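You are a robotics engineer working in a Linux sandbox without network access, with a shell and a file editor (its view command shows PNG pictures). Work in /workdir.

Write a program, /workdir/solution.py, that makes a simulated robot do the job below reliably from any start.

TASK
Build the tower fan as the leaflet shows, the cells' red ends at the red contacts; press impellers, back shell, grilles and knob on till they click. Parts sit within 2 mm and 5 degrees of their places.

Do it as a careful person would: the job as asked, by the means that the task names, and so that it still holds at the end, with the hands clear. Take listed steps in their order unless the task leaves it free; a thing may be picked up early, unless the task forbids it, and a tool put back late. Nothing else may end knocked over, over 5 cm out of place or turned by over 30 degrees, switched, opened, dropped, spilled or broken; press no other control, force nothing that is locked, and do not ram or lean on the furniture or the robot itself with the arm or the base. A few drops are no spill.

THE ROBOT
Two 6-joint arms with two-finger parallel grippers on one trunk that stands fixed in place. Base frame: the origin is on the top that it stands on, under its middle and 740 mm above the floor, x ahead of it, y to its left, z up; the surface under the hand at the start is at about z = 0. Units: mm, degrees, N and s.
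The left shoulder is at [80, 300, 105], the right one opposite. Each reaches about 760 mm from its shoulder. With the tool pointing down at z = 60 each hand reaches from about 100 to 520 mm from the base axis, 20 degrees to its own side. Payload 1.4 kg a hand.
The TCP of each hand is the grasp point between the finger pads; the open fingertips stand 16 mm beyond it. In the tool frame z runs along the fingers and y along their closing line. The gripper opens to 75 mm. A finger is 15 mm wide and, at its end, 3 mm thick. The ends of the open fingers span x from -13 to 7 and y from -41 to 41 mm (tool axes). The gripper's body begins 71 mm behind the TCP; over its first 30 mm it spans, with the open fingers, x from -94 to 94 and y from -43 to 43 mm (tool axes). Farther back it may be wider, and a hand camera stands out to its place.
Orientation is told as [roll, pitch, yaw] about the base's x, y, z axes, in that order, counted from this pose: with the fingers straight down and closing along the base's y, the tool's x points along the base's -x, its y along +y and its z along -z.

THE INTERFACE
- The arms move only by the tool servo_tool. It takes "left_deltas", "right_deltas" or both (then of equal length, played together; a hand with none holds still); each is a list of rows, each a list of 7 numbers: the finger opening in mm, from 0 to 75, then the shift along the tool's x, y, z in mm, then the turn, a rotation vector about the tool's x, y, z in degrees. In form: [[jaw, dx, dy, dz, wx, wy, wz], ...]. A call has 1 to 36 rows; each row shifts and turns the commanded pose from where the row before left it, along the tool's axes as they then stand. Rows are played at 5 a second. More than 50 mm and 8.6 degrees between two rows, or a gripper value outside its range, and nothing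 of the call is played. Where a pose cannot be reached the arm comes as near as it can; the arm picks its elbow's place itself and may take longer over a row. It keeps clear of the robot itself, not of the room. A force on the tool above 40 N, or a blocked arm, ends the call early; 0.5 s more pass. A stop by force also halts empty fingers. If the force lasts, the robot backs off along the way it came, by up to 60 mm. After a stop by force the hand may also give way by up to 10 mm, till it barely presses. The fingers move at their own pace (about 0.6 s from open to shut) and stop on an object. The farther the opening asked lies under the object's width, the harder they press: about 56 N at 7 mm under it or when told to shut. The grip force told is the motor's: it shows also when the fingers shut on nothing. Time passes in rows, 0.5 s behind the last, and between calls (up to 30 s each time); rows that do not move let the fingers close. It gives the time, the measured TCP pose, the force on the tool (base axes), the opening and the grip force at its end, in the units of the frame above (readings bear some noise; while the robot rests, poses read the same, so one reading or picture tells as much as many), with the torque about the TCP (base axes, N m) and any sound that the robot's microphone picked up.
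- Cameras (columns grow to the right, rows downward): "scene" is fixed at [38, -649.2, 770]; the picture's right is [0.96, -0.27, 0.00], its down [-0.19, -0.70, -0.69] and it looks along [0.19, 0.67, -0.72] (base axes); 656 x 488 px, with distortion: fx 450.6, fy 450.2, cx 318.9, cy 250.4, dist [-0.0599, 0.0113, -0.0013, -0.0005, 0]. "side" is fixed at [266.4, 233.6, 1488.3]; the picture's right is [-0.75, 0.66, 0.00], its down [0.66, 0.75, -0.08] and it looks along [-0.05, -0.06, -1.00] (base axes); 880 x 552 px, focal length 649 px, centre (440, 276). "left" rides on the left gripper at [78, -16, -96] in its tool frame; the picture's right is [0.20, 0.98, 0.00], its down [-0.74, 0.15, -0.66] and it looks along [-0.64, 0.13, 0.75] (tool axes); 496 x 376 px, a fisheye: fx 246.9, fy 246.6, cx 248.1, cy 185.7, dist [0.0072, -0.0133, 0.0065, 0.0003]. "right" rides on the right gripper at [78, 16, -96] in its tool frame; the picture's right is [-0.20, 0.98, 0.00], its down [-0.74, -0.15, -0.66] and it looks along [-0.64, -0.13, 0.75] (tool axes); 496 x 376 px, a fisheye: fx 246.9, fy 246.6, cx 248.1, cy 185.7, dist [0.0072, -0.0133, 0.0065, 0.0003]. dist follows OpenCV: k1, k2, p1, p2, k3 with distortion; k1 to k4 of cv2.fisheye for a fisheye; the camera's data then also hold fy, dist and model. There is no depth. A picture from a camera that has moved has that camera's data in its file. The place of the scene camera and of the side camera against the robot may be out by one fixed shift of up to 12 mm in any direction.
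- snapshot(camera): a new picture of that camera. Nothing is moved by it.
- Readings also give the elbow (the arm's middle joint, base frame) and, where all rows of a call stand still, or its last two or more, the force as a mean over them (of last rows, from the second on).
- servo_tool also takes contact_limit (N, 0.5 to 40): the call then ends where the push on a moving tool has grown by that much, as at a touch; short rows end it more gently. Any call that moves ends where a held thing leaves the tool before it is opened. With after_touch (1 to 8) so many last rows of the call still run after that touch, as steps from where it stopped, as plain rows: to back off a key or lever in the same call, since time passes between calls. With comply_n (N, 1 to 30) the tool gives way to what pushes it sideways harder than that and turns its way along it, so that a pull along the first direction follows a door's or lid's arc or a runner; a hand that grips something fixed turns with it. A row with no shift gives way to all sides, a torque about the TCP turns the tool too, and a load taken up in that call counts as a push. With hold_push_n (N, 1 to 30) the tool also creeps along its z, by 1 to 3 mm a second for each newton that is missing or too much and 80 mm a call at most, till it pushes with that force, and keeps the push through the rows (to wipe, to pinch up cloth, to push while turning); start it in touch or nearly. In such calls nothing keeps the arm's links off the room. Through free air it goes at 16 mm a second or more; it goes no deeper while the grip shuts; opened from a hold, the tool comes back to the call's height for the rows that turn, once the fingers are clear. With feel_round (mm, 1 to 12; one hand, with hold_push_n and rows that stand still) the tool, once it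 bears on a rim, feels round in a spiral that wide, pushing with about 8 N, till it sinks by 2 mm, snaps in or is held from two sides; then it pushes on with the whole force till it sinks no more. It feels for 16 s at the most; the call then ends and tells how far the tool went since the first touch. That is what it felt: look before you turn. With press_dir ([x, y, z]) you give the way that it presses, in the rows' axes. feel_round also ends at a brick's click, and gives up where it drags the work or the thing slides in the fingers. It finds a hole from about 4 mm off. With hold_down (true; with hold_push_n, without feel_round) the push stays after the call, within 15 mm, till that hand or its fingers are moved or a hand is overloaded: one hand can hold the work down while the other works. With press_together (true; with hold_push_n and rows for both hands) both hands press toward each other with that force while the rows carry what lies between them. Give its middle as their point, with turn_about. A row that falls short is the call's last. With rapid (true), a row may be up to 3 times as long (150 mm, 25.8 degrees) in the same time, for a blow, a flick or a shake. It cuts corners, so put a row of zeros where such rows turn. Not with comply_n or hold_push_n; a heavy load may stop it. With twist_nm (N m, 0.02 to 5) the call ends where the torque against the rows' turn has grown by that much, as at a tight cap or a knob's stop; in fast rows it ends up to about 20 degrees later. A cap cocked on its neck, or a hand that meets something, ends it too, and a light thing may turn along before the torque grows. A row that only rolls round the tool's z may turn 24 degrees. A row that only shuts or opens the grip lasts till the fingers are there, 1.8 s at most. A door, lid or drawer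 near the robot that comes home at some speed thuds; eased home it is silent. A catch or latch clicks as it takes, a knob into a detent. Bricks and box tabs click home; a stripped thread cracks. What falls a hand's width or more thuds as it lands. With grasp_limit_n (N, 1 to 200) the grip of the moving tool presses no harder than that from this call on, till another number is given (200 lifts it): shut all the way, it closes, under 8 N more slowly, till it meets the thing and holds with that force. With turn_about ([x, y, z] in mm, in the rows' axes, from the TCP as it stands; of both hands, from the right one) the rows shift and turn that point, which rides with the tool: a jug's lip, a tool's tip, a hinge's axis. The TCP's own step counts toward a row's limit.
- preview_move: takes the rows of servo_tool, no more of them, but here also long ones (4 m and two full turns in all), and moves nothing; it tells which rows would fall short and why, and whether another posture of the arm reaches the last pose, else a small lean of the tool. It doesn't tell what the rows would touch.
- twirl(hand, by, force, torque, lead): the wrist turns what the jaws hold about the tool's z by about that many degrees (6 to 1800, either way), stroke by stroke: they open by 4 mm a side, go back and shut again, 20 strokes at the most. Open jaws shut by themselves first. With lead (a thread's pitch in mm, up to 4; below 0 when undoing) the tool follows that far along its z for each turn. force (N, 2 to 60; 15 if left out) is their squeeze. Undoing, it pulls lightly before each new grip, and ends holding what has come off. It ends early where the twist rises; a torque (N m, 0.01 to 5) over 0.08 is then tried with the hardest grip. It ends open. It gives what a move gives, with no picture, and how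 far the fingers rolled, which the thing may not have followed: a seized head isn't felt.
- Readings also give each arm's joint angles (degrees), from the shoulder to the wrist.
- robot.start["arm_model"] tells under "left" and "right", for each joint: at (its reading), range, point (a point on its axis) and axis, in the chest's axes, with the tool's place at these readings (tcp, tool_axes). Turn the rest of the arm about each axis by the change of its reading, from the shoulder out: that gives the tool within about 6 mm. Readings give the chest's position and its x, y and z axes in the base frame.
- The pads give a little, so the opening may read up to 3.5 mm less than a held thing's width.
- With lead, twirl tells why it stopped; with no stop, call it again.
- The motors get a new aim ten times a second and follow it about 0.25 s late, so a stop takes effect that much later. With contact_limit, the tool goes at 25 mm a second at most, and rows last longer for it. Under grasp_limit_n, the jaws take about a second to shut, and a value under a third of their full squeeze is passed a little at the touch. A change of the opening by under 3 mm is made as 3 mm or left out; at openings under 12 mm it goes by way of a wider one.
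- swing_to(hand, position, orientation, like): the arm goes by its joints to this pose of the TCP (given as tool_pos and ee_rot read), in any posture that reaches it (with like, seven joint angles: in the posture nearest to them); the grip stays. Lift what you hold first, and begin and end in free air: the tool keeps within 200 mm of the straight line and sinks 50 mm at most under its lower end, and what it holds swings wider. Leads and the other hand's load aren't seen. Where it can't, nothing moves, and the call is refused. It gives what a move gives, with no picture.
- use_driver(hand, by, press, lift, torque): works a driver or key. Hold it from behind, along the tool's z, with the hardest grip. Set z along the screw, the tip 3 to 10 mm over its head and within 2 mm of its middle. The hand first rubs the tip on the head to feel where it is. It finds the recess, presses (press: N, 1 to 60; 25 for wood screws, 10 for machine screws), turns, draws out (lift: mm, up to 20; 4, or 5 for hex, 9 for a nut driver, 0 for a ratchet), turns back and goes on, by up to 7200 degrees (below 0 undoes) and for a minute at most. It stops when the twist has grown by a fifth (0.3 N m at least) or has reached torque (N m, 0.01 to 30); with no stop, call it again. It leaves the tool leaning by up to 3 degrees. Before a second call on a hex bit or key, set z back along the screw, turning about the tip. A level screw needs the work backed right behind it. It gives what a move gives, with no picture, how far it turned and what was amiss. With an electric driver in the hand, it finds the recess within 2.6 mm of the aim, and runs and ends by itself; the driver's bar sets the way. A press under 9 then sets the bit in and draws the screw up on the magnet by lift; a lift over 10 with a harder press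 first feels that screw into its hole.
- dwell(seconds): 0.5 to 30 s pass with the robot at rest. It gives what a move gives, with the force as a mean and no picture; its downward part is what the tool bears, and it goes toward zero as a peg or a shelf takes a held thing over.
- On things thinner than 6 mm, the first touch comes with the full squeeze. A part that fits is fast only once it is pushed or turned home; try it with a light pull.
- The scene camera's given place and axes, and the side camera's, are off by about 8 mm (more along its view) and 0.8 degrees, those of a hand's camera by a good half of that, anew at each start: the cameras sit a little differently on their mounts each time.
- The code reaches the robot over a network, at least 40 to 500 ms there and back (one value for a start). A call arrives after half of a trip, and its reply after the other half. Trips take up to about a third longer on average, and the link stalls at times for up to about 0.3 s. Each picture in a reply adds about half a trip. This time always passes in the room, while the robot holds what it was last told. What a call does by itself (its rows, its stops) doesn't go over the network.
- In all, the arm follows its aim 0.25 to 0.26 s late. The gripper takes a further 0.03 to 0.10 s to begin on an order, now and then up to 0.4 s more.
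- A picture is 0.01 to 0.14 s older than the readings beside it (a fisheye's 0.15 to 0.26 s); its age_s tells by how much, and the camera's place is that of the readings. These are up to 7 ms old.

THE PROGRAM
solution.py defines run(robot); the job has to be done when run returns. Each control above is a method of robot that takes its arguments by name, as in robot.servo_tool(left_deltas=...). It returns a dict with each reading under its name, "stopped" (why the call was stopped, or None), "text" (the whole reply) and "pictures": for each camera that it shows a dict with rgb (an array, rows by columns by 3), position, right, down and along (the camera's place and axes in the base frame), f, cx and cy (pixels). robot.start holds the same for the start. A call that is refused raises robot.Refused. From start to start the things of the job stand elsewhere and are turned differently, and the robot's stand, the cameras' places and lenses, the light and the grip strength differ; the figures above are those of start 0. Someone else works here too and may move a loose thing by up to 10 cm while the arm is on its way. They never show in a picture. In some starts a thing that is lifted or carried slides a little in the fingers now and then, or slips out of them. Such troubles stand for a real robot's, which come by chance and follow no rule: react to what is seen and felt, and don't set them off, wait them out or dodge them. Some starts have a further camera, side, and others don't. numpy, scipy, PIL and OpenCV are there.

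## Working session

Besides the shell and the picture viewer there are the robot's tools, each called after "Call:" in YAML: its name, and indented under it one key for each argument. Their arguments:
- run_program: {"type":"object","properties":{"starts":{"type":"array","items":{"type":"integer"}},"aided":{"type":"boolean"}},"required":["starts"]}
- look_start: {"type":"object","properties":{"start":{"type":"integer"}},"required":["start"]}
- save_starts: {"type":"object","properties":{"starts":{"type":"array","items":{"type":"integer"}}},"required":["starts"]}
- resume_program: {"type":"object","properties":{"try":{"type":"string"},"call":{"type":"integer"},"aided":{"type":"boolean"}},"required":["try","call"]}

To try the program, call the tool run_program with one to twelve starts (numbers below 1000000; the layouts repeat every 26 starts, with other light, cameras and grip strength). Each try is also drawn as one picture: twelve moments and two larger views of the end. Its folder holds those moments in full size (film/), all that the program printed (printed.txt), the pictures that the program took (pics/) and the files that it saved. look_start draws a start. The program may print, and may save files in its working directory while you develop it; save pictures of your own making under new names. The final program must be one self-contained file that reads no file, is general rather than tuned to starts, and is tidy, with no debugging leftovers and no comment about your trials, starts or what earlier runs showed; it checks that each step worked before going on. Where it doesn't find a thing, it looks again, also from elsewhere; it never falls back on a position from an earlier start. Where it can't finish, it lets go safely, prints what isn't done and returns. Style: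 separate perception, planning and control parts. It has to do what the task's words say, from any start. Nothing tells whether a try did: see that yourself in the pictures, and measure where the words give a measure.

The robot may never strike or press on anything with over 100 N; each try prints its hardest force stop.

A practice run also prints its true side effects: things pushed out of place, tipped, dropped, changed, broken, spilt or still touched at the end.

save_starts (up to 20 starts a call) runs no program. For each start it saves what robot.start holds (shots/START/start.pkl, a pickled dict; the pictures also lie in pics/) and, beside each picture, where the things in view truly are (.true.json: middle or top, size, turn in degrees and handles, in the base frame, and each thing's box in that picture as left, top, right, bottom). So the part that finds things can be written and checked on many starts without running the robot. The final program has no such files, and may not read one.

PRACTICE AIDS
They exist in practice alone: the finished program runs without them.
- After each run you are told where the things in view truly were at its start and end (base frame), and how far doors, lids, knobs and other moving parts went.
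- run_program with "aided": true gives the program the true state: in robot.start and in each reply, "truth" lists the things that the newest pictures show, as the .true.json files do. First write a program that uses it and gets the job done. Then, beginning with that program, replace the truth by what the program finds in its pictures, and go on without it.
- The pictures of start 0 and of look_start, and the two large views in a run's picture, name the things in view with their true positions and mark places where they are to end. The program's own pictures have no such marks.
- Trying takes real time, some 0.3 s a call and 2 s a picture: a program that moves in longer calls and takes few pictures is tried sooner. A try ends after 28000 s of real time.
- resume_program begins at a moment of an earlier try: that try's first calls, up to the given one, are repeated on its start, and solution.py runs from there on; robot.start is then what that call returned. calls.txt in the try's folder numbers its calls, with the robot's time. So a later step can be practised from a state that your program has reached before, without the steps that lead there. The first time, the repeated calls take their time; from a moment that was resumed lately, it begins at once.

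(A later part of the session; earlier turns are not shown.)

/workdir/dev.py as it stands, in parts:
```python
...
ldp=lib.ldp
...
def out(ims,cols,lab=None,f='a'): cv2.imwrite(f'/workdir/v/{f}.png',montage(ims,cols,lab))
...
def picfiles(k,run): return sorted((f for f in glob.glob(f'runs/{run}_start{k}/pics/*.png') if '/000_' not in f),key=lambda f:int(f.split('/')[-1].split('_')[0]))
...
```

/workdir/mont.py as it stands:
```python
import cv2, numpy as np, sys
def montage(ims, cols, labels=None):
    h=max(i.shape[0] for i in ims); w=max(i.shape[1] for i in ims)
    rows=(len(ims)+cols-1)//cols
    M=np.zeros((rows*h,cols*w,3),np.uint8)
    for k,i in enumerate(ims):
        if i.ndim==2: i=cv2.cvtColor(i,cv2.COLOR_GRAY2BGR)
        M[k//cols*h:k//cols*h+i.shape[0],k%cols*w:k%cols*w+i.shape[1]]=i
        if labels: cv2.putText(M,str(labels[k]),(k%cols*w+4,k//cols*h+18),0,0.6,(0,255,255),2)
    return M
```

```bash
cd /workdir && cat src/e_fit.py src/k_plan.py
```

```text
# ============================================================ perception: fitting

class Fit:
    """A thing's pose in the camera's frame, and how well the picture bears it out."""

    def __init__(self, seen_at, information, matched, shown, total):
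        self.seen_at, self.information, self.matched = seen_at, information, matched
        self.support = matched / max(shown, 1)
        self.shown = shown / max(total, 1)


def outline_for(outline_of, seen_at, coarseness=1.0):
    eye = inv(seen_at)[:3, 3]
    return outline_of(eye, coarseness * max(1.0, norm(eye) / 120))


def fit_outline(picture, outline_of, expected, spread, reaches, hidden=None, start=None, coarseness=1.0):
    """Fits a thing that is expected at a pose in the camera's frame, give or take a twist of the size spread.

    Blur moves all edges a little toward their darker sides; that shift is fitted along with the pose.
    """
    hidden = picture.hidden if hidden is None else hidden
    seen_at = expected if start is None else start
    prior = np.diag(1 / np.square([*spread, 0.15]))
    for count, reach in enumerate(reaches):
        if count % 3 == 0:
            outline = outline_for(outline_of, seen_at, coarseness)
        offset, strength, slope = match_outline(picture, outline, seen_at, reach, hidden)
        slope = np.hstack([slope, np.ones((len(slope), 1))])
        pull, step = prior @ np.append(twist_of(inv(seen_at) @ expected), 0), np.zeros(7)
        for _ in range(2):
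            weight = 0.25 * edge_weights(offset - slope @ step, strength, reach)
            information = slope.T @ (slope * weight[:, None])
            step = np.linalg.solve(information + prior, slope.T @ (weight * offset) + pull)
        seen_at = moved(seen_at, step[:6])
    matched = np.sum((abs(offset - slope @ step) < 0.85) & (strength > 2.5))
    shared = information[6, :6]
    information = information[:6, :6] - np.outer(shared, shared) / (information[6, 6] + prior[6, 6])
    return Fit(seen_at, information, matched, len(offset), len(outline))


def closing_in(reach):
    """Search widths in pixels, from reach down to the finest."""
    return [max(2, round(reach * 0.72 ** step)) for step in range(3 + round(math.log(reach / 2) / 0.33))]


def seek(picture, outline_of, seen_at, reach, hidden):
    """Shifts a pose across the view, by up to reach pixels, till its outline lies on edges. Gives a score, too."""
    outline = placed(seen_at, outline_for(outline_of, seen_at, 2.0))
    pixels = picture.project(outline[:, :3])
    along = picture.project(outline[:, :3] + 0.01 * outline[:, 3:6]) - pixels
    across = 2 * along[:, ::-1] * (1, -1) / (norm(along)[:, None] + 1e-9)
    steps = 2.0 * np.arange(-math.ceil(reach / 2), math.ceil(reach / 2) + 1)
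    shifts = np.stack(np.meshgrid(steps, steps), -1).reshape(-1, 1, 2)
    change = (picture.sample(pixels + shifts + across) - picture.sample(pixels + shifts - across)) * outline[:, 6:]
    scores = (np.clip(change.sum(2) / 20, -0.5, 1) * (picture.lookup(hidden, pixels + shifts) == 0)).mean(1)
    middle = outline[:, :3].mean(0)
    there = picture.rays(picture.project(middle) + shifts[scores.argmax(), 0]) * norm(middle)
    return scores.max(), pose(there - middle) @ seen_at


# A finger's corners, with y counted outward from its pad: the tip, then up its outer edge, and up its back edge.
FINGER_FRONT = np.array([[4.8, 0, 16.2], [6.4, 1.8, 13.6], [7.0, 6.4, -13.5], [7.4, 23.2, -54.6], [4.5, 23.4, -61.8]])
FINGER_BACK = np.array([[-56.0, 1.7, -43.4], [-8.2, -0.4, 14.1], [4.8, 0, 16.2]])


def finger(corners, jaw, side):
    return (corners + (0, jaw / 2, 0)) * (1, side, 1)


def finger_outline(jaw):
    edges = [FINGER_FRONT, FINGER_BACK] if jaw > 60 else [FINGER_FRONT]
    return np.vstack([polyline(finger(corners, jaw, side), 2, np.multiply(RED, side))
                      for side in (-1, 1) for corners in edges])


def hide_hand(picture, mount):
    """Marks what the hand itself covers in the picture."""
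    tool = inv(mount)
    for side in (-1, 1):
        tip = np.vstack([FINGER_FRONT[:3], FINGER_BACK[1:], (-31, 0, -16)])
        root = np.vstack([FINGER_FRONT[2:], (-31, 0, -16), (-80, 0, -68), (-60, 20, -68), (8, 23, -68), (8, 0, -68)])
        for corners in (tip, root):
            picture.cover(picture.hidden, apply(tool, finger(corners, picture.jaw, side)), 2)
    plate = [(x, y, z) for x, z in ((7, -69), (7, -95), (-40, -69)) for y in np.linspace(-52, 52, 5)]
    picture.cover(picture.hidden, apply(tool, plate), 3)


def fit_mount(pictures, nominal):
    """Where the camera sits on the tool, from the fingers' outlines. Gives the pose and its information matrix."""
    prior = np.diag(1 / np.square([4, 4, 7, 0.5, 0.5, 0.5]))
    best = (-1, nominal, prior)
    for depth in (0, -8, 8):
        mount = moved(nominal, (0, 0, depth, 0, 0, 0))
        for reach in [20] + closing_in(20):
            information, pull, matched = prior.copy(), prior @ twist_of(inv(mount) @ nominal), 0
            for picture in pictures:
                offset, strength, slope = match_outline(picture, finger_outline(picture.jaw), inv(mount), reach,
                                                        picture.hidden)
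                weight = edge_weights(offset, strength, reach) * 0.1 / len(pictures)
                slope = -slope @ adjoint(mount)
                information += slope.T @ (slope * weight[:, None])
                pull += slope.T @ (weight * offset)
                matched += np.sum((abs(offset) < 0.7) & (strength > 2.5))
            mount = moved(mount, np.linalg.solve(information, pull))
        best = max(best, (matched, mount, information), key=lambda found: found[0])
    return best[1:]


# ============================================================== planning: motions

def between(start, end, step=5.0):
    count = max(1, math.ceil(abs(end - start).max() / step))
    return [start + (end - start) * part / count for part in range(1, count + 1)]


def raised(tool, height):
    return pose((0, 0, height)) @ tool


def foot_of(rig):
    return ARM_BASE[:2] * (1, rig.side)


def leaning(rig, tool, lean):
    """The pose with the fingers leaning away from the arm's base."""
    away = tool[:2, 3] - foot_of(rig)
    out = tool.copy()
    out[:3, :3] = rot(np.array([away[1], -away[0], 0]) / norm(away) * lean) @ tool[:3, :3]
    return out


def reach(rig, tool, margin=3.0):
    """Link angles for a pose of the tool, or None if they come too near the joints' ends."""
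    angles = rig.solve(tool)
    return angles if angles is not None and joint_margin(angles - rig.offset) >= margin else None


def stance(rig, tool, margin=3.0):
    """Link angles that bring the TCP to its place, with the tool leaning outward no more than it must."""
    for lean in range(0, 66, 2):
        angles = reach(rig, leaning(rig, tool, lean), margin)
        if angles is not None:
            return angles
    return None


def straight(rig, start, end, step):
    """Link angles along a straight way between two poses of the tool."""
    twist = twist_of(inv(start) @ end)
    count = max(1, math.ceil(norm(twist[:3]) / step))
    path = [stance(rig, moved(start, twist * part / count), 1.5) for part in range(1, count + 1)]
    if any(angles is None for angles in path):
        raise Trouble('a straight move is out of reach')
    return path


def lifted(rig, angles, height):
    """The angles with the shoulder turned back till the TCP is at least so high."""
    angles = angles.copy()
    for _ in range(3):
        tool = rig.tool(angles)
        if tool[2, 3] > height - 1:
            break
        angles[1] -= (height - tool[2, 3]) / max(norm(tool[:2, 3] - foot_of(rig)) - SHOULDER, 150) / RAD
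    return angles


def balls(points, radius):
    """Rows (x, y, z, radius)."""
    points = np.array(points, float)
    return np.hstack([points, np.broadcast_to(radius, len(points))[:, None]])


def carried(frame, rows):
    return balls(apply(frame, rows[:, :3]), rows[:, 3])


MAST = balls(np.linspace((0, 0, 80), (-164, 0, 547), 16), 27)


@functools.lru_cache(64)
def hand_balls(side, jaw):
    """Balls that fill a hand, in the tool's frame; without the fingers if jaw is None."""
    rows = [balls([(x, y, z) for x in (-96, -46, 4) for y in (-42, 0, 42) for z in (-71, -125)], 0),
            balls([(85, -17 * side, -106), (-44, 0, -140)], (19, 33))]
    if jaw is not None:
        front = np.array([[5, 2, 17], [7, 4.3, 0], [7, 6.5, -14], [7, 15, -35], [7, 24, -58]])
        back = np.array([[-8, 1, 16], [-20, 1, 0], [-32, 1, -14], [-49, 8, -35], [-66, 20, -62]])
        rows += [balls(finger(np.vstack([front, back, (front + back) / 2]), jaw, way), 0) for way in (-1, 1)]
    return np.vstack(rows)


def load_balls(kind, held):
    """Points round the underside of a held part, in the tool's frame."""
    rims = np.vstack([ring(radius, 0, 1.05 * radius, ANY, x, y)[:, :3] for x, y, radius, _ in kind.bodies])
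    return balls(apply(held, rims), 0)


def link_balls(side, q):
    """Balls that fill the upper arm, those that fill the rest up to the wrist, and the tool's pose."""
    (_, shoulder, elbow, knuckle, wrist, _), axes, tool = chain(side, q)
    crest = elbow + 0.24 * (knuckle - elbow) @ rot(76 * axes[1])
    return (balls(np.linspace(shoulder, elbow, 6), (53, 45, 45, 45, 45, 50)),
            balls([*np.linspace(crest, knuckle, 5), wrist, wrist + 62 * side * axes[4]], (42, 36, 36, 36, 42, 35, 40)), tool)


def gap_to_posts(rows, posts):
    aside = norm(rows[:, None, :2] - posts[:, :2]) - posts[:, 2]
    return (corner_distance(aside, rows[:, 2:3] - posts[:, 3]) - rows[:, 3:]).min(initial=99)


def gap_to_balls(rows, others):
    return (norm(rows[:, None, :3] - others[:, :3]) - rows[:, 3:] - others[:, 3]).min()


FOLDED = np.array([-12.0, 112, 80])                     # shoulder, elbow and wrist with the hand drawn in
TRAVEL_HEIGHT = 58.0                                    # over the tallest loose part


def parking(world, side):
    """Joint readings with the arm folded, and swung outward as far as there is room, and the balls that fill it."""
    for swing in range(-60, 1, 10):
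        q = np.array([swing, *FOLDED, 90, 0])
        *links, tool = link_balls(side, q)
        rows = np.vstack([*links, carried(tool, hand_balls(side, 75))])
        if (world.headroom(rows[:, :3]) - rows[:, 3]).min() > 40:
            break
    return q, rows


class Space:
    """The room that an arm has while the other one is parked."""

    def __init__(self, world, rig, without=None):
        self.world, self.rig = world, rig
        self.posts = world.posts(without)
        self.robot = np.vstack([MAST, parking(world, -rig.side)[1]])

    def room(self, angles, hand):
        """How far the arm stays from anything, with the balls hand in its tool's frame; below 0 if it is inside.

        The robot keeps clear of itself by its readings, so that is how its own parts are placed here.
        """
        rig = self.rig
        upper, rest, tool = link_balls(rig.side, angles - rig.offset)
        rows = carried(tool, hand)
        own = min(gap_to_balls(rows, upper), gap_to_posts(rows, FIXTURES), gap_to_balls(np.vstack([rows, rest]), self.robot))
        *links, tool = link_balls(rig.side, angles)
        rows = np.vstack([carried(rig.base @ tool @ rig.fingers, hand), carried(rig.base, np.vstack(links)[2:])])
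        near = self.posts[norm(self.posts[:, :2] - tool[:2, 3]) < 230]
        return min(own - 3, gap_to_posts(rows[rows[:, 2] < 110], near), (self.world.headroom(rows[:, :3]) - rows[:, 3]).min() - 6)


def routes(space, start, goal, hand):
    """Paths of link angles from start to goal that keep the arm, with the balls hand, clear of things."""
    def room(path):
        return min(space.room(angles, hand) for angles in path)

    def drawn_in(angles, share):
        return np.concatenate([angles[:1], angles[1:4] + share * (FOLDED - angles[1:4]), angles[4:]])

    enough, tight = min(16, room([start]) - 1, room([goal]) - 1), []
    for share, extra in itertools.product((0, 0.4, 0.8), (0, 25, 50, 80)):
        height = TRAVEL_HEIGHT + hand[:, 2].max() + extra
        corners = [lifted(space.rig, drawn_in(angles, share), height) for angles in (start, goal)]
        path = [lifted(space.rig, angles, height) for angles in between(*corners, 6)]
        path = between(start, corners[0]) + path + between(corners[1], goal, 4)
        lack = enough - room(path)
        if lack <= 0:
            yield path
        else:
            tight.append((lack, path))
    yield from (path for _, path in sorted(tight, key=lambda found: found[0])[:2])


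def shell_views(world, rig):
    """Link angles for a few close views of the front shell, from different sides."""
    along = np.clip(apply(inv(world.shell), (*foot_of(rig), 0))[0], -100, 100)
    for spin, shift, height in ((70, 60, 115), (20, 0, 100), (-40, 60, 105), (-85, 0, 100)):
        away = apply(world.shell, (along + shift * rig.side, 0, 0))[:2] - foot_of(rig)
        place = foot_of(rig) + away * min(1, 440 / norm(away))
        yield stance(rig, flat(*place, height, bearing(away) + spin * rig.side) @ DOWN)


def best_view(world, rigs):
    """The rig and link angles for the view that shows most of what is in doubt."""
    places, best = MAP[::2, ::2], (-1, None, None)
    weak = sum(norm(MAP - part.pose[:3, 3]) < 50 for part in world.loose if part.merit < 0.45)
    doubt = (world.doubt * (1 + 10 * weak))[::2, ::2] * (world.inside(places) > 10)
    doubt *= norm(places[..., None, :2] - FIXTURES[:, :2]).min(2) > 55
    for rig in rigs:
        space, picture = Space(world, rig), next(view.picture for view in reversed(world.views) if view.rig is rig)
        for heading, away, spin in itertools.product(range(-120, 121, 20), (200, 300, 400, 500), (-100, -50, 0, 50, 100)):
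            angles = stance(rig, flat(*foot_of(rig), 125, heading) @ flat(away, 0, 0, spin) @ DOWN, 6)
            if angles is not None and space.room(angles, hand_balls(rig.side, 0)) > 25:
                tool = rig.tool(angles)
                gain = (doubt * in_view(picture, tool @ rig.mount, places)).sum() * (world.blame(rig, tool) < 0.5)
                best = max(best, (gain, rig, angles), key=lambda found: found[0])
    return best[1:]
```

```bash
cd /workdir && for k in 16 21 24 22 7 15 1 10 18 4 6 2; do echo "== $k"; awk '/^BOARD/{f=1} /^BACK/{f=0} f' runs/018_start$k/notes.txt | grep -E "^BOARD|DONE|sink|PRINT|press|heard" | cut -c1-170 | head -8; done; cat seq.py dev.py | head -80
```

```text
== 16
BOARD L [64.0 126.9 0.0] -> seat [-131.5 0.0] yaw 180 180 lean 0 roll 0 ease 15 ck 747 t 998
  sink 2 h 0.32 10.00 [-0.2 0.6 0.3 -0.0 0.1 -0.2] [3.7 -0.5 1.8]
   press 5 dz -1.77 [-0.3 -1.2 4.2]
  DONE 0.45 1.00 [1.2 0.1 -1.6 -0.1 0.2 0.3] [-0.5 0.1 25.3] z[22.0, 73.0] tilt 0 yaw -90.0
== 21
BOARD L [175.7 -56.8 0.0] -> seat [-131.5 0.0] yaw 180 180 lean 0 roll 0 ease 20 ck 757 t 1070
  sink 2 h -0.51 12.29 [0.5 -0.1 -0.5 -0.3 -0.3 -0.1] [5.2 0.5 1.7]
   press 5 dz -1.08 [-3.4 -1.0 5.8]
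  DONE 0.70 1.00 [0.3 0.2 0.5 -0.2 -0.1 -0.1] [2.2 4.0 25.3] z[22.0, 73.0] tilt 0 yaw 90.0
== 24
BOARD R [451.0 -118.1 0.0] -> table [164.0 80.0] yaw 0 0 lean 0 roll 0 ease 15 ck 541 t 671
  sink 5 h -1.24 6.67 [-1.1 0.2 -1.2 0.0 0.1 -0.0] [-0.9 0.3 10.5]
BOARD L [162.9 80.2 0.0] -> seat [-131.5 0.0] yaw 0 0 lean 0 roll 0 ease 20 ck 571 t 706
  sink 4 h 7.26 14.65 [0.7 0.0 7.3 -3.4 1.2 0.2] [-3.2 2.5 6.6]
  sink 4 h 5.28 10.39 [0.3 -0.3 5.3 -2.3 1.4 0.1] [-4.4 0.8 8.1]
  sink 4 h 5.97 12.76 [1.1 1.1 6.0 -2.2 1.4 -0.6] [-3.7 2.9 7.5]
  sink 4 h 4.90 10.95 [-0.0 -0.1 4.9 -1.4 0.8 -0.0] [-3.4 1.6 8.3]
  sink 4 h 6.34 11.60 [1.1 0.6 6.3 -2.1 0.9 0.1] [-4.9 1.2 9.6]
== 22
BOARD R [313.6 -177.6 0.0] -> table [180.0 16.0] yaw 180 0 lean 0 roll 0 ease 15 ck 531 t 810
  sink 4 h -1.71 7.48 [-1.1 0.8 -1.7 0.1 0.3 -0.1] [1.8 3.5 9.0]
BOARD L [181.0 16.9 0.0] -> seat [-131.5 0.0] yaw 0 180 lean 0 roll 0 ease 20 ck 560 t 851
  sink 1 h 0.86 10.49 [-0.7 1.2 0.9 2.4 0.8 -0.1] [-2.3 -0.6 0.2]
   press 5 dz -1.99 [0.0 -0.3 6.6]
  DONE 0.74 0.97 [0.5 0.1 -0.3 0.1 0.2 -0.9] [3.1 2.6 25.3] z[22.0, 73.0] tilt 0 yaw -91.0
== 7
BOARD R [439.1 -510.1 0.0] -> seat [-131.5 0.0] yaw 0 180 lean 8 roll 0 ease 18 ck 642 t 896
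  sink 3 h -2.03 11.66 [0.4 -0.4 -2.0 0.3 -0.1 -0.0] [4.2 3.5 0.7]
   press 5 dz 0.02 [1.3 0.8 8.7]
  DONE 0.88 1.00 [0.2 0.2 -0.5 0.2 0.0 0.1] [0.7 -0.2 25.3] z[22.0, 73.0] tilt 0 yaw 90.0
== 15
BOARD L [176.6 -101.5 0.0] -> seat [-131.5 0.0] yaw 180 0 lean 0 roll 0 ease 20 ck 530 t 862
  sink 2 h 0.53 10.06 [-0.3 -0.1 0.5 -0.1 0.2 0.2] [4.8 -2.8 0.8]
   press 5 dz -1.89 [0.2 -0.3 3.7]
  DONE 0.87 1.00 [0.0 -0.5 -0.3 -0.2 -0.5 0.2] [0.2 -1.1 25.3] z[22.0, 73.0] tilt 0 yaw 90.0
== 1
BOARD R [344.7 -341.7 0.0] -> seat [-131.5 0.0] yaw 0 180 lean 0 roll 0 ease 20 ck 600 t 916
  sink 3 h -1.53 8.17 [-0.7 0.7 -1.5 1.3 0.8 -0.1] [-0.6 -2.2 4.8]
   press 5 dz 0.17 [2.3 3.9 5.9]
  DONE 0.73 1.00 [0.8 -0.2 -0.6 0.0 0.4 -0.3] [-0.0 0.8 25.3] z[22.0, 73.0] tilt 0 yaw -90.0
== 10
BOARD L [341.5 -85.4 0.0] -> seat [-131.5 0.0] yaw 0 180 lean 8 roll 0 ease 17 ck 552 t 691
  sink 2 h 0.18 7.76 [-0.5 1.7 0.2 0.3 -0.0 0.3] [1.1 1.7 3.0]
   press 5 dz -1.59 [0.6 1.2 6.4]
  DONE 0.23 1.00 [1.0 -0.5 -1.5 -0.2 0.2 1.4] [3.4 -3.5 59.3] z[55.0, 110.0] tilt 7 yaw 91.0
== 18
BOARD R [356.4 -142.0 0.0] -> table [148.0 112.0] yaw 0 0 lean 0 roll 0 ease 15 ck 946 t 1177
  sink 4 h -0.77 5.82 [0.1 -0.4 -0.8 -0.1 -0.2 0.1] [0.9 2.6 11.8]
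BOARD L [148.1 111.6 0.0] -> seat [-131.5 0.0] yaw 0 180 lean 0 roll 0 ease 20 ck 975 t 1212
  sink 2 h 0.80 10.99 [0.4 0.7 0.8 0.1 0.1 0.1] [3.6 3.6 1.6]
   press 5 dz -1.13 [0.3 -0.5 3.1]
  DONE 0.68 1.00 [0.2 -0.1 -0.5 0.0 0.3 -0.2] [-1.0 -0.3 25.3] z[22.0, 73.0] tilt 0 yaw 90.0
== 4
BOARD R [106.4 -177.8 0.0] -> table [212.0 -432.0] yaw 0 0 lean -8 roll 0 ease 8 ck 558 t 734
  sink 4 h -0.50 4.49 [2.2 0.2 -0.5 -0.0 -0.6 0.1] [2.3 -0.6 12.8]
BOARD R [214.2 -431.8 0.0] -> seat [-131.5 0.0] yaw 0 180 lean 16 roll 0 ease 14 ck 588 t 776
  sink 0 h -0.59 -0.59 [-0.9 0.5 -0.6 -0.7 0.2 -0.0] [-2.1 -3.7 -1.4]
   press 5 dz -1.06 [2.7 1.7 5.5]
  DONE 0.65 1.00 [0.5 -0.6 0.3 0.1 -0.8 -0.2] [1.5 -0.9 25.3] z[22.0, 73.0] tilt 0 yaw 90.0
== 6
== 2
# seq.py RUN K n0 n1 [maxn] [scale]: montage of the hand pictures taken between calls
from dev import *
run,k,a,b=sys.argv[1],sys.argv[2],int(sys.argv[3]),int(sys.argv[4]); mx=int(sys.argv[5]) if len(sys.argv)>5 else 12
D=ldp(f'runs/{run}_start{k}/log.pkl'); fs=picfiles(k,run)[-len(D['log']):]
S=[(l,f) for l,f in zip(D['log'],fs) if a<=l['n']<=b]
S=[S[int(i)] for i in sorted(set(np.linspace(0,len(S)-1,mx).round()))]
out([cv2.convertScaleAbs(cv2.imread(f)[20:320,60:436],alpha=1.25) for l,f in S],4,[f"{l['n']} {l['tag'][:7]} {l['jaw']}" for l,f in S])
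from fan import *; import lib,pickle,glob,time,sys
from mont import montage
np.set_printoptions(precision=2,suppress=True,linewidth=170)
KS=[0,1,3,5,6,9,11,14,16,18,21,23]
ldp=lib.ldp
def NOM(h): s=SIDES[h]; return flat(78,-16*s,-96,90-11.6*s)@pose(turn=(-41,0,0))
def show(P,items=(),s=2,box=None,gain=1.3,mask=None):
    im=np.clip(P.rgb[:,:,::-1]*gain,0,255).astype(np.uint8)
    if mask is not None: im[mask>0,1]//=2
    x0,y0,x1,y1=box if box is not None else (0,0,496,376)
    im=cv2.warpAffine(im,np.array([[s,0,(.5-x0)*s-.5],[0,s,(.5-y0)*s-.5]],float),(int((x1-x0)*s),int((y1-y0)*s)),flags=cv2.INTER_CUBIC)
    for it in items:
        T,O=it[:2]; col=it[2] if len(it)>2 else (0,0,255)
        if callable(O): e=inv(T)[:3,3]; O=O(e,max(1,norm(e)/120))
        for u in (P.project(apply(T,O[:,:3]))+.5-(x0,y0))*s-.5:
            if abs(u).max()<3000: cv2.circle(im,(int(u[0]*16),int(u[1]*16)),6 if s>2 else 1,col,-1,cv2.LINE_AA,4)
    return im
def crop(P,T,items,r=45,s=4,c=(0,0,10),**k):
    u=P.project(apply(T,c)); return show(P,items,s,(u[0]-r,u[1]-r,u[0]+r,u[1]+r),**k)
def out(ims,cols,lab=None,f='a'): cv2.imwrite(f'/workdir/v/{f}.png',montage(ims,cols,lab))
def scan(k,run='009'):
    D=ldp(f'runs/{run}_start{k}/scan.pkl'); rigs={h:Rig(SIDES[h],np.array([.5,25,75,81,89.3,.7])) for h in SIDES}; V=[]; way={}
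    for d in D:
        h=d['h']; way[h]=np.where(abs(d['dir'])>1.5,np.sign(d['dir']),way.get(h,0))
        V.append(View(Picture(d['pic'],d['r'][h+'_grip_width']),rigs[h],read_joints(d['r'],h),way[h]))
    for r in rigs.values():
        Ps=[v.picture for v in V if v.rig is r]; r.learn_mount([Ps[i] for i in (0,3,7,7)])
        for P in Ps: hide_hand(P,r.mount)
    return rigs,V[:12],D[0]['r']['truth']
def picfiles(k,run): return sorted((f for f in glob.glob(f'runs/{run}_start{k}/pics/*.png') if '/000_' not in f),key=lambda f:int(f.split('/')[-1].split('_')[0]))
def load(k,run='010',fresh=True):
    D=ldp(f'runs/{run}_start{k}/log.pkl'); rigs={h:Rig(SIDES[h],np.array([.5,25,75,81,89.3,.7])) for h in SIDES} if fresh else D['rigs']; V=[]
    fs=picfiles(k,run)[-len(D['log']):]
    for l in D['log']:
        if 'rgb' not in l['pic']: l['pic']['rgb']=cv2.imread(fs[len(V)])[:,:,::-1]
        v=View(Picture(l['pic'],l['jaw']),rigs[l['h']],l['q'],l['way']); v.tag=l['tag']; v.truth=l.get('truth'); v.h=l['h']; v.t=l['t']; v.n=l.get('n'); v.load=l.get('load'); V.append(v)
    for h,r in rigs.items():
        if fresh: r.learn_mount([v.picture for v in V if v.h==h][:5])
    for v in V: hide_hand(v.picture,v.rig.mount)
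    return rigs,V,D
def mapim(W,truth=(),s=4):
    im=np.where(W.table[...,None],(90,120,150),(40,40,40)).astype(np.uint8); im[W.headroom<=0]=(220,220,220)
    im=cv2.resize(im[::-1,::-1].copy(),None,fx=s,fy=s,interpolation=cv2.INTER_NEAREST)
    px=lambda x,y:(int((MAP.shape[1]-.5-(y-MAP[0,0,1])/MAP_CELL)*s),int((MAP.shape[0]-.5-(x-MAP[0,0,0])/MAP_CELL)*s))
    for x,y,r,t in W.obstacles(): cv2.circle(im,px(x,y),int(r/MAP_CELL*s),(0,255,0),1)
    for t in truth: cv2.circle(im,px(*t['centre'][:2]),3,(0,0,255),-1)
    return im
def ck(k,run,n=None):
    import ex
    fs=sorted(glob.glob(f'runs/{run}_start{k}/ck_*.pkl'),key=lambda f:int(f.split('ck_')[1].split('_')[0]))
    f=fs[0] if n is None else [f for f in fs if int(f.split('ck_')[1].split('_')[0])<=n][-1]
    u=ex.Up(open(f,'rb')); u.robot=None; return u.load()[0]
def mpx(x,y,s=4): return (int((MAP.shape[1]-.5-(y-MAP[0,0,1])/MAP_CELL)*s),int((MAP.shape[0]-.5-(x-MAP[0,0,0])/MAP_CELL)*s))
```

```bash
cd /workdir && cat src/c_pic.py src/f_rig.py src/g_find.py
```

```text
# ================================================== perception: pictures and edges

class Picture:
    """One picture of a hand's fisheye camera, with the readings that belong to it."""

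    def __init__(self, data, jaw):
        self.rgb = cv2.GaussianBlur(data['rgb'].astype(np.float32), (0, 0), 0.6)
        self.focal = np.array([data['f'], data.get('fy', data['f'])])
        self.centre = np.array([data['cx'], data['cy']])
        self.bend = np.array([*data['dist'][::-1], 1.0])
        self.size = np.array(self.rgb.shape[1::-1])
        self.jaw = jaw
        self.hidden = np.ones(self.rgb.shape[:2], np.uint8)
        cv2.circle(self.hidden, tuple(self.centre.astype(int)), int(1.08 * self.focal[0]), 0, -1)
        self.hidden[:3] = self.hidden[-3:] = self.hidden[:, :3] = self.hidden[:, -3:] = 1

    def project(self, points):
        """Pixels of points that are given in the camera's frame."""
        off = np.hypot(points[..., 0], points[..., 1]) + 1e-9
        angle = np.arctan2(off, points[..., 2])
        scale = angle * np.polyval(self.bend, np.minimum(angle, 1.3) ** 2) / off
        return points[..., :2] * scale[..., None] * self.focal + self.centre

    def rays(self, pixels):
        plane = (np.asarray(pixels, float) - self.centre) / self.focal
        angle = off = norm(plane) + 1e-9
        for _ in range(3):
            angle = off / np.polyval(self.bend, angle ** 2)
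        return np.concatenate([plane * (np.sin(angle) / off)[..., None], np.cos(angle)[..., None]], -1)

    def lookup(self, image, pixels):
        at = np.clip(np.rint(pixels), 0, self.size - 1).astype(int)
        return image[at[..., 1], at[..., 0]]

    def sample(self, pixels):
        return cv2.remap(self.rgb, pixels.astype(np.float32), None, cv2.INTER_LINEAR, borderMode=cv2.BORDER_REPLICATE)

    def cover(self, mask, points, margin):
        """Marks in the mask the hull of points that are given in the camera's frame."""
        hull = cv2.convexHull(np.rint(self.project(points)).astype(np.int32))
        cv2.fillConvexPoly(mask, hull, 1)
        if margin:
            cv2.polylines(mask, [hull], True, 1, 2 * margin)

    def find_edges(self, pixels, normals, tint, reach):
        """How far along each normal the nearest good edge lies, and its strength.

        The tint of an edge is the way that the colour changes along its normal; zeros stand for any change.
        """
        steps = np.arange(-reach - 1, reach + 1.1, 0.5)
        line = pixels[:, None] + steps[:, None] * normals[:, None]
        aside = normals[:, None, ::-1] * (1, -1)
        profile = (self.sample(line - aside) + self.sample(line) + self.sample(line + aside)) / 3
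        change = profile[:, 2:] - profile[:, :-2]
        slope = np.where(tint.any(1)[:, None], (change * tint[:, None]).sum(2), norm(change) / math.sqrt(3))
        before, middle, after = slope[:, :-2], slope[:, 1:-1], slope[:, 2:]
        steps = steps[2:-2]
        merit = np.where((middle >= before) & (middle > after), middle * np.exp(-0.5 * (steps / reach) ** 2), 0)
        pick = np.arange(len(pixels)), merit.argmax(1)
        before, middle, after = before[pick], middle[pick], after[pick]
        offset = steps[pick[1]] + 0.25 * (before - after) / np.minimum(before - 2 * middle + after, -1e-6)
        found = merit[pick] > 0
        return np.where(found, offset, 0), np.where(found, middle, 0)


# An outline is an array with a row for each point of a thing's edges: the point, the edge's direction, and its
# tint, which is how the colour on the edge's left differs from that on its right.
ANY, BRIGHT = (0, 0, 0), (1 / 3, 1 / 3, 1 / 3)
RED, GREEN, BLUE = (1, 0, 0), (0, 1, 0), (0, 0, 1)


def edge_rows(points, directions, tint):
    return np.hstack([points, np.broadcast_to(directions, points.shape), np.broadcast_to(tint, points.shape)])


def polyline(corners, spacing, tint):
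    rows = []
    for start, end in itertools.pairwise(np.array(corners, float)):
        length = norm(end - start)
        count = max(1, round(length / spacing))
        rows.append(edge_rows(start + np.outer((np.arange(count) + 0.5) / count, end - start),
                              (end - start) / length, tint))
    return np.vstack(rows)


def arc(centre, radius, spacing, tint, start=0.0, end=360.0):
    """A level arc; seen from above, its inside is on the left when the angle grows."""
    count = max(1, round(abs(end - start) * RAD * radius / spacing))
    angle = (start + (end - start) * (np.arange(count) + 0.5) / count) * RAD
    x, y, z = np.cos(angle), np.sin(angle), np.zeros(count)
    return edge_rows(centre + radius * np.stack([x, y, z], 1), np.sign(end - start) * np.stack([-y, x, z], 1), tint)


def match_outline(picture, outline, seen_at, reach, hidden):
    """Matches an outline, whose pose in the camera's frame is seen_at, with the picture's edges.

    Gives for each point in view: how far off its edge lies, the edge's strength, and how the point moves
    across the edge with a twist of the thing.
    """
    points = apply(seen_at, outline[:, :3])
    pixels = picture.project(points)
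    shown = picture.lookup(hidden, pixels) == 0
    outline, points, pixels = outline[shown], points[shown], pixels[shown]
    if not len(outline):
        return np.zeros(0), np.zeros(0), np.zeros((0, 6))
    drift = (picture.project(points[:, None] + 0.01 * seen_at[:3, :3].T) - pixels[:, None]) / 0.01
    along = (outline[:, 3:6, None] * drift).sum(1)
    normals = along[:, ::-1] * (1, -1) / (norm(along)[:, None] + 1e-9)
    offset, strength = picture.find_edges(pixels, normals, outline[:, 6:], reach)
    slope = (drift * normals[:, None]).sum(2)
    return offset, strength, np.hstack([slope, np.cross(outline[:, :3], slope) * RAD])


def edge_weights(offset, strength, reach):
    """Weak and far edges count little."""
    spread = max(0.45, reach / 3.5)
    return np.clip(strength / 6 - 0.3, 0, 1) / (spread ** 2 + offset ** 2) * (abs(offset) < 4 * spread)


# ======================================================= perception: self-calibration

class Rig:
    """Turns an arm's readings into true poses of its tool and camera.

    Its unknowns are, six each: the joints' offsets, their play, and small errors in the poses of the arm's base,
    of the fingers on the wrist, and of the camera on the tool.
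    """
    EXPECTED = np.array([0, 0.7, 0, 0, 0, 0] + [0.15, 0.05, 0.02, 0.06, 0.12, 0.09] + [0, 0, -2, 0, -0.9, 0]
                        + [1, 0.4, -2.9, 0, 0, 0] + [0] * 6)
    SPREAD = np.array([1, 1, 1, 3, 3, 3] + [0.03] * 6 + [15, 15, 6, 0.3, 0.3, 0.2] + [1, 1, 1.5, 0.3, 0.3, 0.1] + [4] * 6)

    def __init__(self, side, home):
        """The readings of the TCP's place are nearly true at the joint angles home."""
        self.side = side
        self.values = self.EXPECTED.copy()
        self.seen_mount = flat(78, -16 * side, -96, 90 - 11.6 * side) @ pose(turn=(-41, 0, 0))
        self.adjust(0)
        at_home = adjoint(inv(forward(side, home)))[:3] @ self.camera_slope(home, np.zeros(6))
        at_home[:, 24:] = 0
        self.prior = np.diag(1 / self.SPREAD ** 2) + at_home.T @ at_home / 1.5 ** 2

    def learn_mount(self, pictures):
        self.seen_mount, self.prior[24:, 24:] = fit_mount(pictures, self.seen_mount)
        self.adjust(0)

    def adjust(self, change):
        self.values = self.values + change
        self.offset, self.play = self.values[:6], self.values[6:12]
        foot = pose(ARM_BASE * (1, self.side, 1))
        self.base = moved(foot, self.values[12:18]) @ inv(foot)
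        self.fingers = moved(np.eye(4), self.values[18:24])
        self.mount = moved(self.seen_mount, self.values[24:])

    def angles(self, q, way):
        """The links' angles, for readings q and the way (-1 to 1) that each joint last turned."""
        return q + self.offset - self.play * way

    def tool(self, angles):
        return self.base @ forward(self.side, angles) @ self.fingers

    def solve(self, tool):
        return inverse(self.side, inv(self.base) @ tool @ inv(self.fingers))

    def camera(self, q, way):
        return self.tool(self.angles(q, way)) @ self.mount

    def camera_slope(self, q, way):
        """The camera's twist, in the base frame, for a unit of each unknown."""
        angles = self.angles(q, way)
        joints, tool = jacobian(self.side, angles, np.zeros(3)), self.tool(angles)
        return np.hstack([joints, -joints * way, adjoint(pose(ARM_BASE * (1, self.side, 1))), adjoint(tool),
                          adjoint(tool @ self.mount)])


def calibrate(rigs, places, sightings, rounds):
    """Adjusts the rigs, and the level poses of the things in places, to the sightings (view, thing, fit)."""
    size = len(Rig.SPREAD)
    first = {rig: size * n for n, rig in enumerate(rigs)}
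    first.update({thing: size * len(rigs) + 3 * n for n, thing in enumerate(places)})
    total = size * len(rigs) + 3 * len(places)
    floor = np.diag(np.square([0.25] * 3 + [0.12] * 3))
    for count in range(rounds):
        information, pull = np.eye(total) * 1e-3, np.zeros(total)
        for rig in rigs:
            own = slice(first[rig], first[rig] + size)
            information[own, own] = rig.prior
            pull[own] = rig.prior @ (Rig.EXPECTED - rig.values)
        slopes = {view: (view.camera, view.rig.camera_slope(view.q, view.way)) for view in {s[0] for s in sightings}}
        for view, thing, fit in sightings:
            camera, slope = slopes[view]
            seen = camera @ fit.seen_at
            miss = twist_of(inv(seen) @ places[thing])
            slope = np.hstack([adjoint(inv(seen)) @ slope, -np.eye(6)[:, [0, 1, 5]]])
            weight = np.linalg.solve(np.eye(6) + fit.information @ floor, fit.information)
            weight /= 1 + miss @ weight @ miss / (12 * 8.0 ** max(0, rounds - count - 2))
            own = np.r_[first[view.rig]:first[view.rig] + size, first[thing]:first[thing] + 3]
            information[np.ix_(own, own)] += slope.T @ weight @ slope
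            pull[own] += slope.T @ weight @ miss
        change = np.linalg.solve(information, pull)
        for rig in rigs:
            rig.adjust(change[first[rig]:first[rig] + size])
        for thing in places:
            x, y, yaw = change[first[thing]:first[thing] + 3]
            places[thing] = places[thing] @ flat(x, y, 0, yaw)


class View:
    """A picture, with the readings of the arm that took it."""

    def __init__(self, picture, rig, q, way):
        self.picture, self.rig, self.q, self.way = picture, rig, q, way

    @property
    def camera(self):
        return self.rig.camera(self.q, self.way)

    def on_level(self, pixels, z):
        """The points at the height z that show at these pixels."""
        camera = self.camera
        rays = self.picture.rays(pixels) @ camera[:3, :3].T
        return camera[:3, 3] + rays * ((z - camera[2, 3]) / np.minimum(rays[..., 2:], -0.05))


# ===================================================== perception: finding the parts

CRADLE_HEIGHT = 8.0                                     # a cell may lie in a cradle


@functools.lru_cache(24)
def colour_masks(picture):
    """Which pixels have the table's colour, and which that of some part."""
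    light = np.log(picture.rgb + 8)
    tone = np.stack([light[..., 1], light[..., 1] - light[..., 0], light[..., 2] - light[..., 1]], -1)
    brown = (picture.hidden == 0) & (abs(tone[..., 1] + 0.15) < 0.15) & (abs(tone[..., 2] + 0.2) < 0.14)
    table = np.median(tone[brown][::7], 0) if brown.sum() > 3000 else np.array([4.65, -0.13, -0.15])
    bright, green, blue = (tone - table).transpose(2, 0, 1)
    return {'table': (abs(bright) < 0.45) & (abs(green) < 0.1) & (abs(blue) < 0.11),
            'pale': (bright > 0.22) & (blue > 0.02) & (blue < 0.4) & (green > 0) & (green < 0.35),
            'dark': (bright < -0.28) & (abs(green - 0.1) < 0.2) & (blue < 0.4),
            'yellow': (blue < -0.4) & (green < 0.12) & (green > -0.35),
            'lime': (blue < -0.17) & (green > 0.14) & (bright > 0.15),
            'leaf': (green > 0.35) & (blue < 0.05) & (bright < 0.4),
            'blue': green + blue > 0.7}


def from_above(view, colour, places):
    """Which of the places show the colour, and which are in plain sight."""
    points = apply(inv(view.camera), places)
    pixels = view.picture.project(points)
    plain = (view.picture.lookup(view.picture.hidden, pixels) == 0) & (points[..., 2] > 0)
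    return view.picture.lookup(colour_masks(view.picture)[colour], pixels) & plain, plain


def grid(centre, half, cell, z):
    steps = cell * np.arange(-round(half / cell), round(half / cell) + 1)
    return np.stack(np.broadcast_arrays(centre[0] + steps[:, None], centre[1] + steps, z), -1)


def spread_over(values, kernel):
    return cv2.filter2D(values.astype(np.float32), -1, kernel.astype(np.float32), borderType=cv2.BORDER_CONSTANT)


def blue_bars(view):
    """Rough poses of the blue bars of a shell's size in a view, the likeliest first."""
    places, patch = grid(view.camera[:2, 3], 450, 6, 30), grid((0, 0), SHELL_END + 30, 6, 0)
    blue, plain = from_above(view, 'blue', places)
    if blue.sum() < 70:
        return []
    yaws, scores = np.arange(0, 180, 6), []
    for yaw in yaws:
        along, across, _ = abs(patch @ rot((0, 0, yaw))).transpose(2, 0, 1)
        inside, around = (along < SHELL_END) & (across < SHELL_HALF), (along < SHELL_END + 25) & (across < 50)
        scores.append(spread_over(blue, 2.7 * inside - around) - spread_over(plain, 0.7 * inside))
    best, which = np.max(scores, 0), np.argmax(scores, 0)
    bars = []
    while len(bars) < 2 and best.max() > 60:
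        at = np.unravel_index(best.argmax(), best.shape)
        bars.append(flat(*places[at][:2], 0, yaws[which[at]]))
        local = apply(inv(bars[-1]), places)
        best[(abs(local[..., 0]) < 2 * SHELL_END) & (abs(local[..., 1]) < 55)] = 0
    return bars


def fit_bar(view, outline_of, guesses, spread=(25, 15, 12, 3, 3, 5)):
    """The best fit of a shell's outline, starting from each of some rough poses."""
    world = inv(view.camera)
    rough = [fit_outline(view.picture, outline_of, world @ guess, spread, (14, 11, 8, 6, 4, 3), coarseness=3)
             for guess in guesses]
    best = max(rough, key=lambda fit: fit.matched * fit.support)
    return fit_outline(view.picture, outline_of, best.seen_at, spread, (6, 4, 3, 2))


def find_shell(views, outline_of, z, taken=None):
    """A shell's rough pose, from views that may be out by some degrees, or None. It isn't near the pose taken."""
    found = []
    for view in sorted(views, key=lambda view: -colour_masks(view.picture)['blue'].sum()):
        for bar in blue_bars(view):
            if taken is not None and abs((inv(taken) @ bar)[1, 3]) < 45:
                continue
            fit = fit_bar(view, outline_of, [bar @ flat(x, 0, z, yaw) for yaw in (0, 180) for x in (0, -30, 30)])
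            if fit.support > 0.8 and fit.shown > 0.3:
                found.append((fit.shown * fit.support ** 8, levelled(view.camera @ fit.seen_at, z)))
                if fit.support > 0.92 and fit.shown > 0.5:
                    return found[-1][1]
    return max(found, key=lambda item: item[0])[1] if found else None


def sight_front_shell(view, shell, widely):
    """A fit of the empty front shell near its known pose, or None."""
    shifts = itertools.product((0, -25, 25), (0, -20, 20)) if widely else [(0, 0)]
    fit = fit_bar(view, front_outline, [shell @ flat(x, y) for x, y in shifts])
    near = norm((view.camera @ fit.seen_at - shell)[:3, 3]) < (45 if widely else 15)
    return fit if near and fit.support > 0.72 and fit.shown > 0.2 else None


def levelled(frame, z):
    return flat(frame[0, 3], frame[1, 3], z, yaw_of(frame))


def sight(view, kind, guess, doubt, yaws=(0,), hidden=None):
    """The best fit of a part that lies level, within doubt mm of the guess and turned by one of the yaws."""
    picture, world = view.picture, inv(view.camera)
    hidden = picture.hidden if hidden is None else hidden
    if kind is BACK:
        return fit_bar(view, kind.outline, [guess], (doubt, doubt, 3, 1, 1, 3))
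    reach = doubt * picture.focal[0] / norm((world @ guess)[:3, 3])
    starts = sorted((seek(picture, kind.outline, world @ guess @ flat(0, 0, 0, yaw), reach, hidden) for yaw in yaws),
                    key=lambda start: -start[0])
    fits = [fit_outline(picture, kind.outline, world @ levelled(view.camera @ start, guess[2, 3]),
                        (doubt, doubt, 1 + doubt / 6, 0.4, 0.4, 8), (5, 4, 3, 2, 2), hidden, start)
            for _, start in starts[:2]]
    return max(fits, key=lambda fit: fit.support)


def blobs(view, colour, inner, outer, z, least):
    """Places where a ring or spot of the colour, with these radii and at that height, stands out."""
    places = grid(view.camera[:2, 3], 340, 3.5, z)
    (coloured, plain), (table, _) = from_above(view, colour, places), from_above(view, 'table', places)
    radius = norm(grid((0, 0), outer + 30, 3.5, 0))
    within, around, beyond = (radius >= inner) & (radius <= outer), abs(radius - outer - 14) < 4, radius > outer + 16

    def share(mask, kernel):
        return spread_over(mask, kernel) / (spread_over(plain, kernel) + 0.05 * kernel.sum())

    likely = (spread_over(plain, within) > 0.6 * within.sum()) & (share(table, beyond) > 0.15)
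    score = cv2.GaussianBlur((share(coloured, within) - 1.2 * share(coloured, around)) * likely, (0, 0), 0.7)
    return places[(score > least) & (score >= cv2.dilate(score, (radius < outer + 6).astype(np.uint8))), :2]


# Kinds that look alike from afar, and the inner radius, outer radius, height and least contrast of their spot.
SPOTS = [((MOTOR, DUCT, GRILLE), 14, 25, 22, 0.17), ((KNOB,), 0, 11, 12, 0.5), ((IMPELLER,), 0, 16, 7, 0.35),
         ((CELL,), 0, 16, 12, 0.25), ((BOARD,), 0, 20, 1, 0.2)]


def detect(view, kinds):
    """The small parts of these kinds that a view shows plainly, as (kind, pose, merit)."""
    found = []
    for alike, *spot in SPOTS:
        if not set(alike) & set(kinds):
            continue
        for x, y in blobs(view, alike[0].colour, *spot):
            tries = [(kind, sight(view, kind, flat(x, y, CRADLE_HEIGHT / 2 * (kind is CELL)), 12,
                                  np.arange(0, kind.period or 1, 10))) for kind in alike]
            kind, fit = max(tries, key=lambda tried: tried[1].support)
            seen = view.camera @ fit.seen_at
            if kind in kinds and fit.support > 0.7 and fit.shown > 0.6 and abs(seen[2, 3]) < 12 and tilt_of(seen) < 3:
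                found.append((kind, seen, fit.support ** 3 * fit.shown * 200 / norm(fit.seen_at[:3, 3])))
    return found
```

```bash
cd /workdir && export OMP_NUM_THREADS=1 && awk '/^BOARD/{f=1} /^BACK/{f=0} f' runs/018_start10/notes.txt | cut -c1-170 | head -40; cat > z.py <<'E'
# z.py RUN K n,n,n [scale] [x0,y0,x1,y1]: zoomed hand pictures at call numbers
from dev import *
run,k=sys.argv[1:3]; ns=[int(x) for x in sys.argv[3].split(',')]; s=float(sys.argv[4]) if len(sys.argv)>4 else 2
x0,y0,x1,y1=[int(x) for x in sys.argv[5].split(',')] if len(sys.argv)>5 else (110,60,390,290)
D=ldp(f'runs/{run}_start{k}/log.pkl'); fs=picfiles(k,run)[-len(D['log']):]
S=[min(zip(D['log'],fs),key=lambda p:abs(p[0]['n']-n)) for n in ns]
out([cv2.resize(cv2.convertScaleAbs(cv2.imread(f)[y0:y1,x0:x1],alpha=1.3),None,fx=s,fy=s,interpolation=cv2.INTER_CUBIC) for l,f in S],min(len(S),max(1,int(1700/((x1-x0)*s)))),[f"{l['n']} {l['tag'][:7]} {l['jaw']}" for l,f in S])
E
python3 z.py 018 10 600,606,611 2
```

```text
BOARD L [341.5 -85.4 0.0] -> seat [-131.5 0.0] yaw 0 180 lean 8 roll 0 ease 17 ck 552 t 691
  seen [343.3 -84.5 0.6] truth [-1.3 0.6 26.0] z[0.0, 51.0] tilt 0 yaw 3.0
  seen [342.2 -86.0 0.8] truth [-0.1 2.0 26.0] z[0.0, 51.0] tilt 0 yaw 3.0
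  lower 2 [-0.2 1.3 -1.5] [7.0 -8.9 1.5]
   load 565 w 12.90 1.00 0.92 [-0.9 0.3 1.5 0.1 -0.5 -0.2]
   load 568 w 12.90 0.95 0.92 [-0.9 0.3 1.7 0.2 -0.5 -0.2]
   asm 0.98 0.16 [-0.0 0.5 0.2 0.0 0.1 0.0]
  settle 5 [1.8 2.5 1.8 -0.2 -0.0 0.0]
   load 577 w 12.90 0.94 0.91 [-1.5 0.4 2.6 0.2 0.1 -0.4]
   asm 0.97 0.14 [-0.0 0.6 0.0 -0.0 0.1 0.0]
   trim 12 [4.1 1.9 0.1] [0.9 0.1 0.1]
   load 590 w 12.90 0.96 0.92 [-0.8 0.3 1.8 0.2 -0.2 -0.3]
   asm 0.96 0.14 [-0.0 1.0 0.1 -0.0 0.2 0.2]
   trim 8 [0.6 -0.8 0.1] [-0.2 -0.2 0.2]
   load 599 w 12.90 0.96 0.92 [-0.8 0.3 1.8 0.2 -0.1 -0.2]
   asm 0.95 0.14 [-0.0 1.5 0.5 -0.0 0.1 0.1]
   trim 1 [0.8 -0.2 0.1] [0.2 -0.1 0.1]
   load 601 w 12.90 0.96 0.91 [-0.9 0.4 1.8 0.2 -0.1 -0.2]
   asm 0.95 0.13 [-0.0 0.7 0.3 -0.0 0.1 0.1]
  sink 2 h 0.18 7.76 [-0.5 1.7 0.2 0.3 -0.0 0.3] [1.1 1.7 3.0]
   press 5 dz -1.59 [0.6 1.2 6.4]
   load 606 w 12.90 0.55 0.92 [0.8 0.4 2.2 0.1 0.1 -0.2]
   asm 0.96 0.16 [0.3 -0.7 0.4 -0.1 0.1 0.0]
   asm 0.44 0.25 [4.0 -0.3 2.5 -0.0 0.4 -0.2]
  DONE 0.23 1.00 [1.0 -0.5 -1.5 -0.2 0.2 1.4] [3.4 -3.5 59.3] z[55.0, 110.0] tilt 7 yaw 91.0
```

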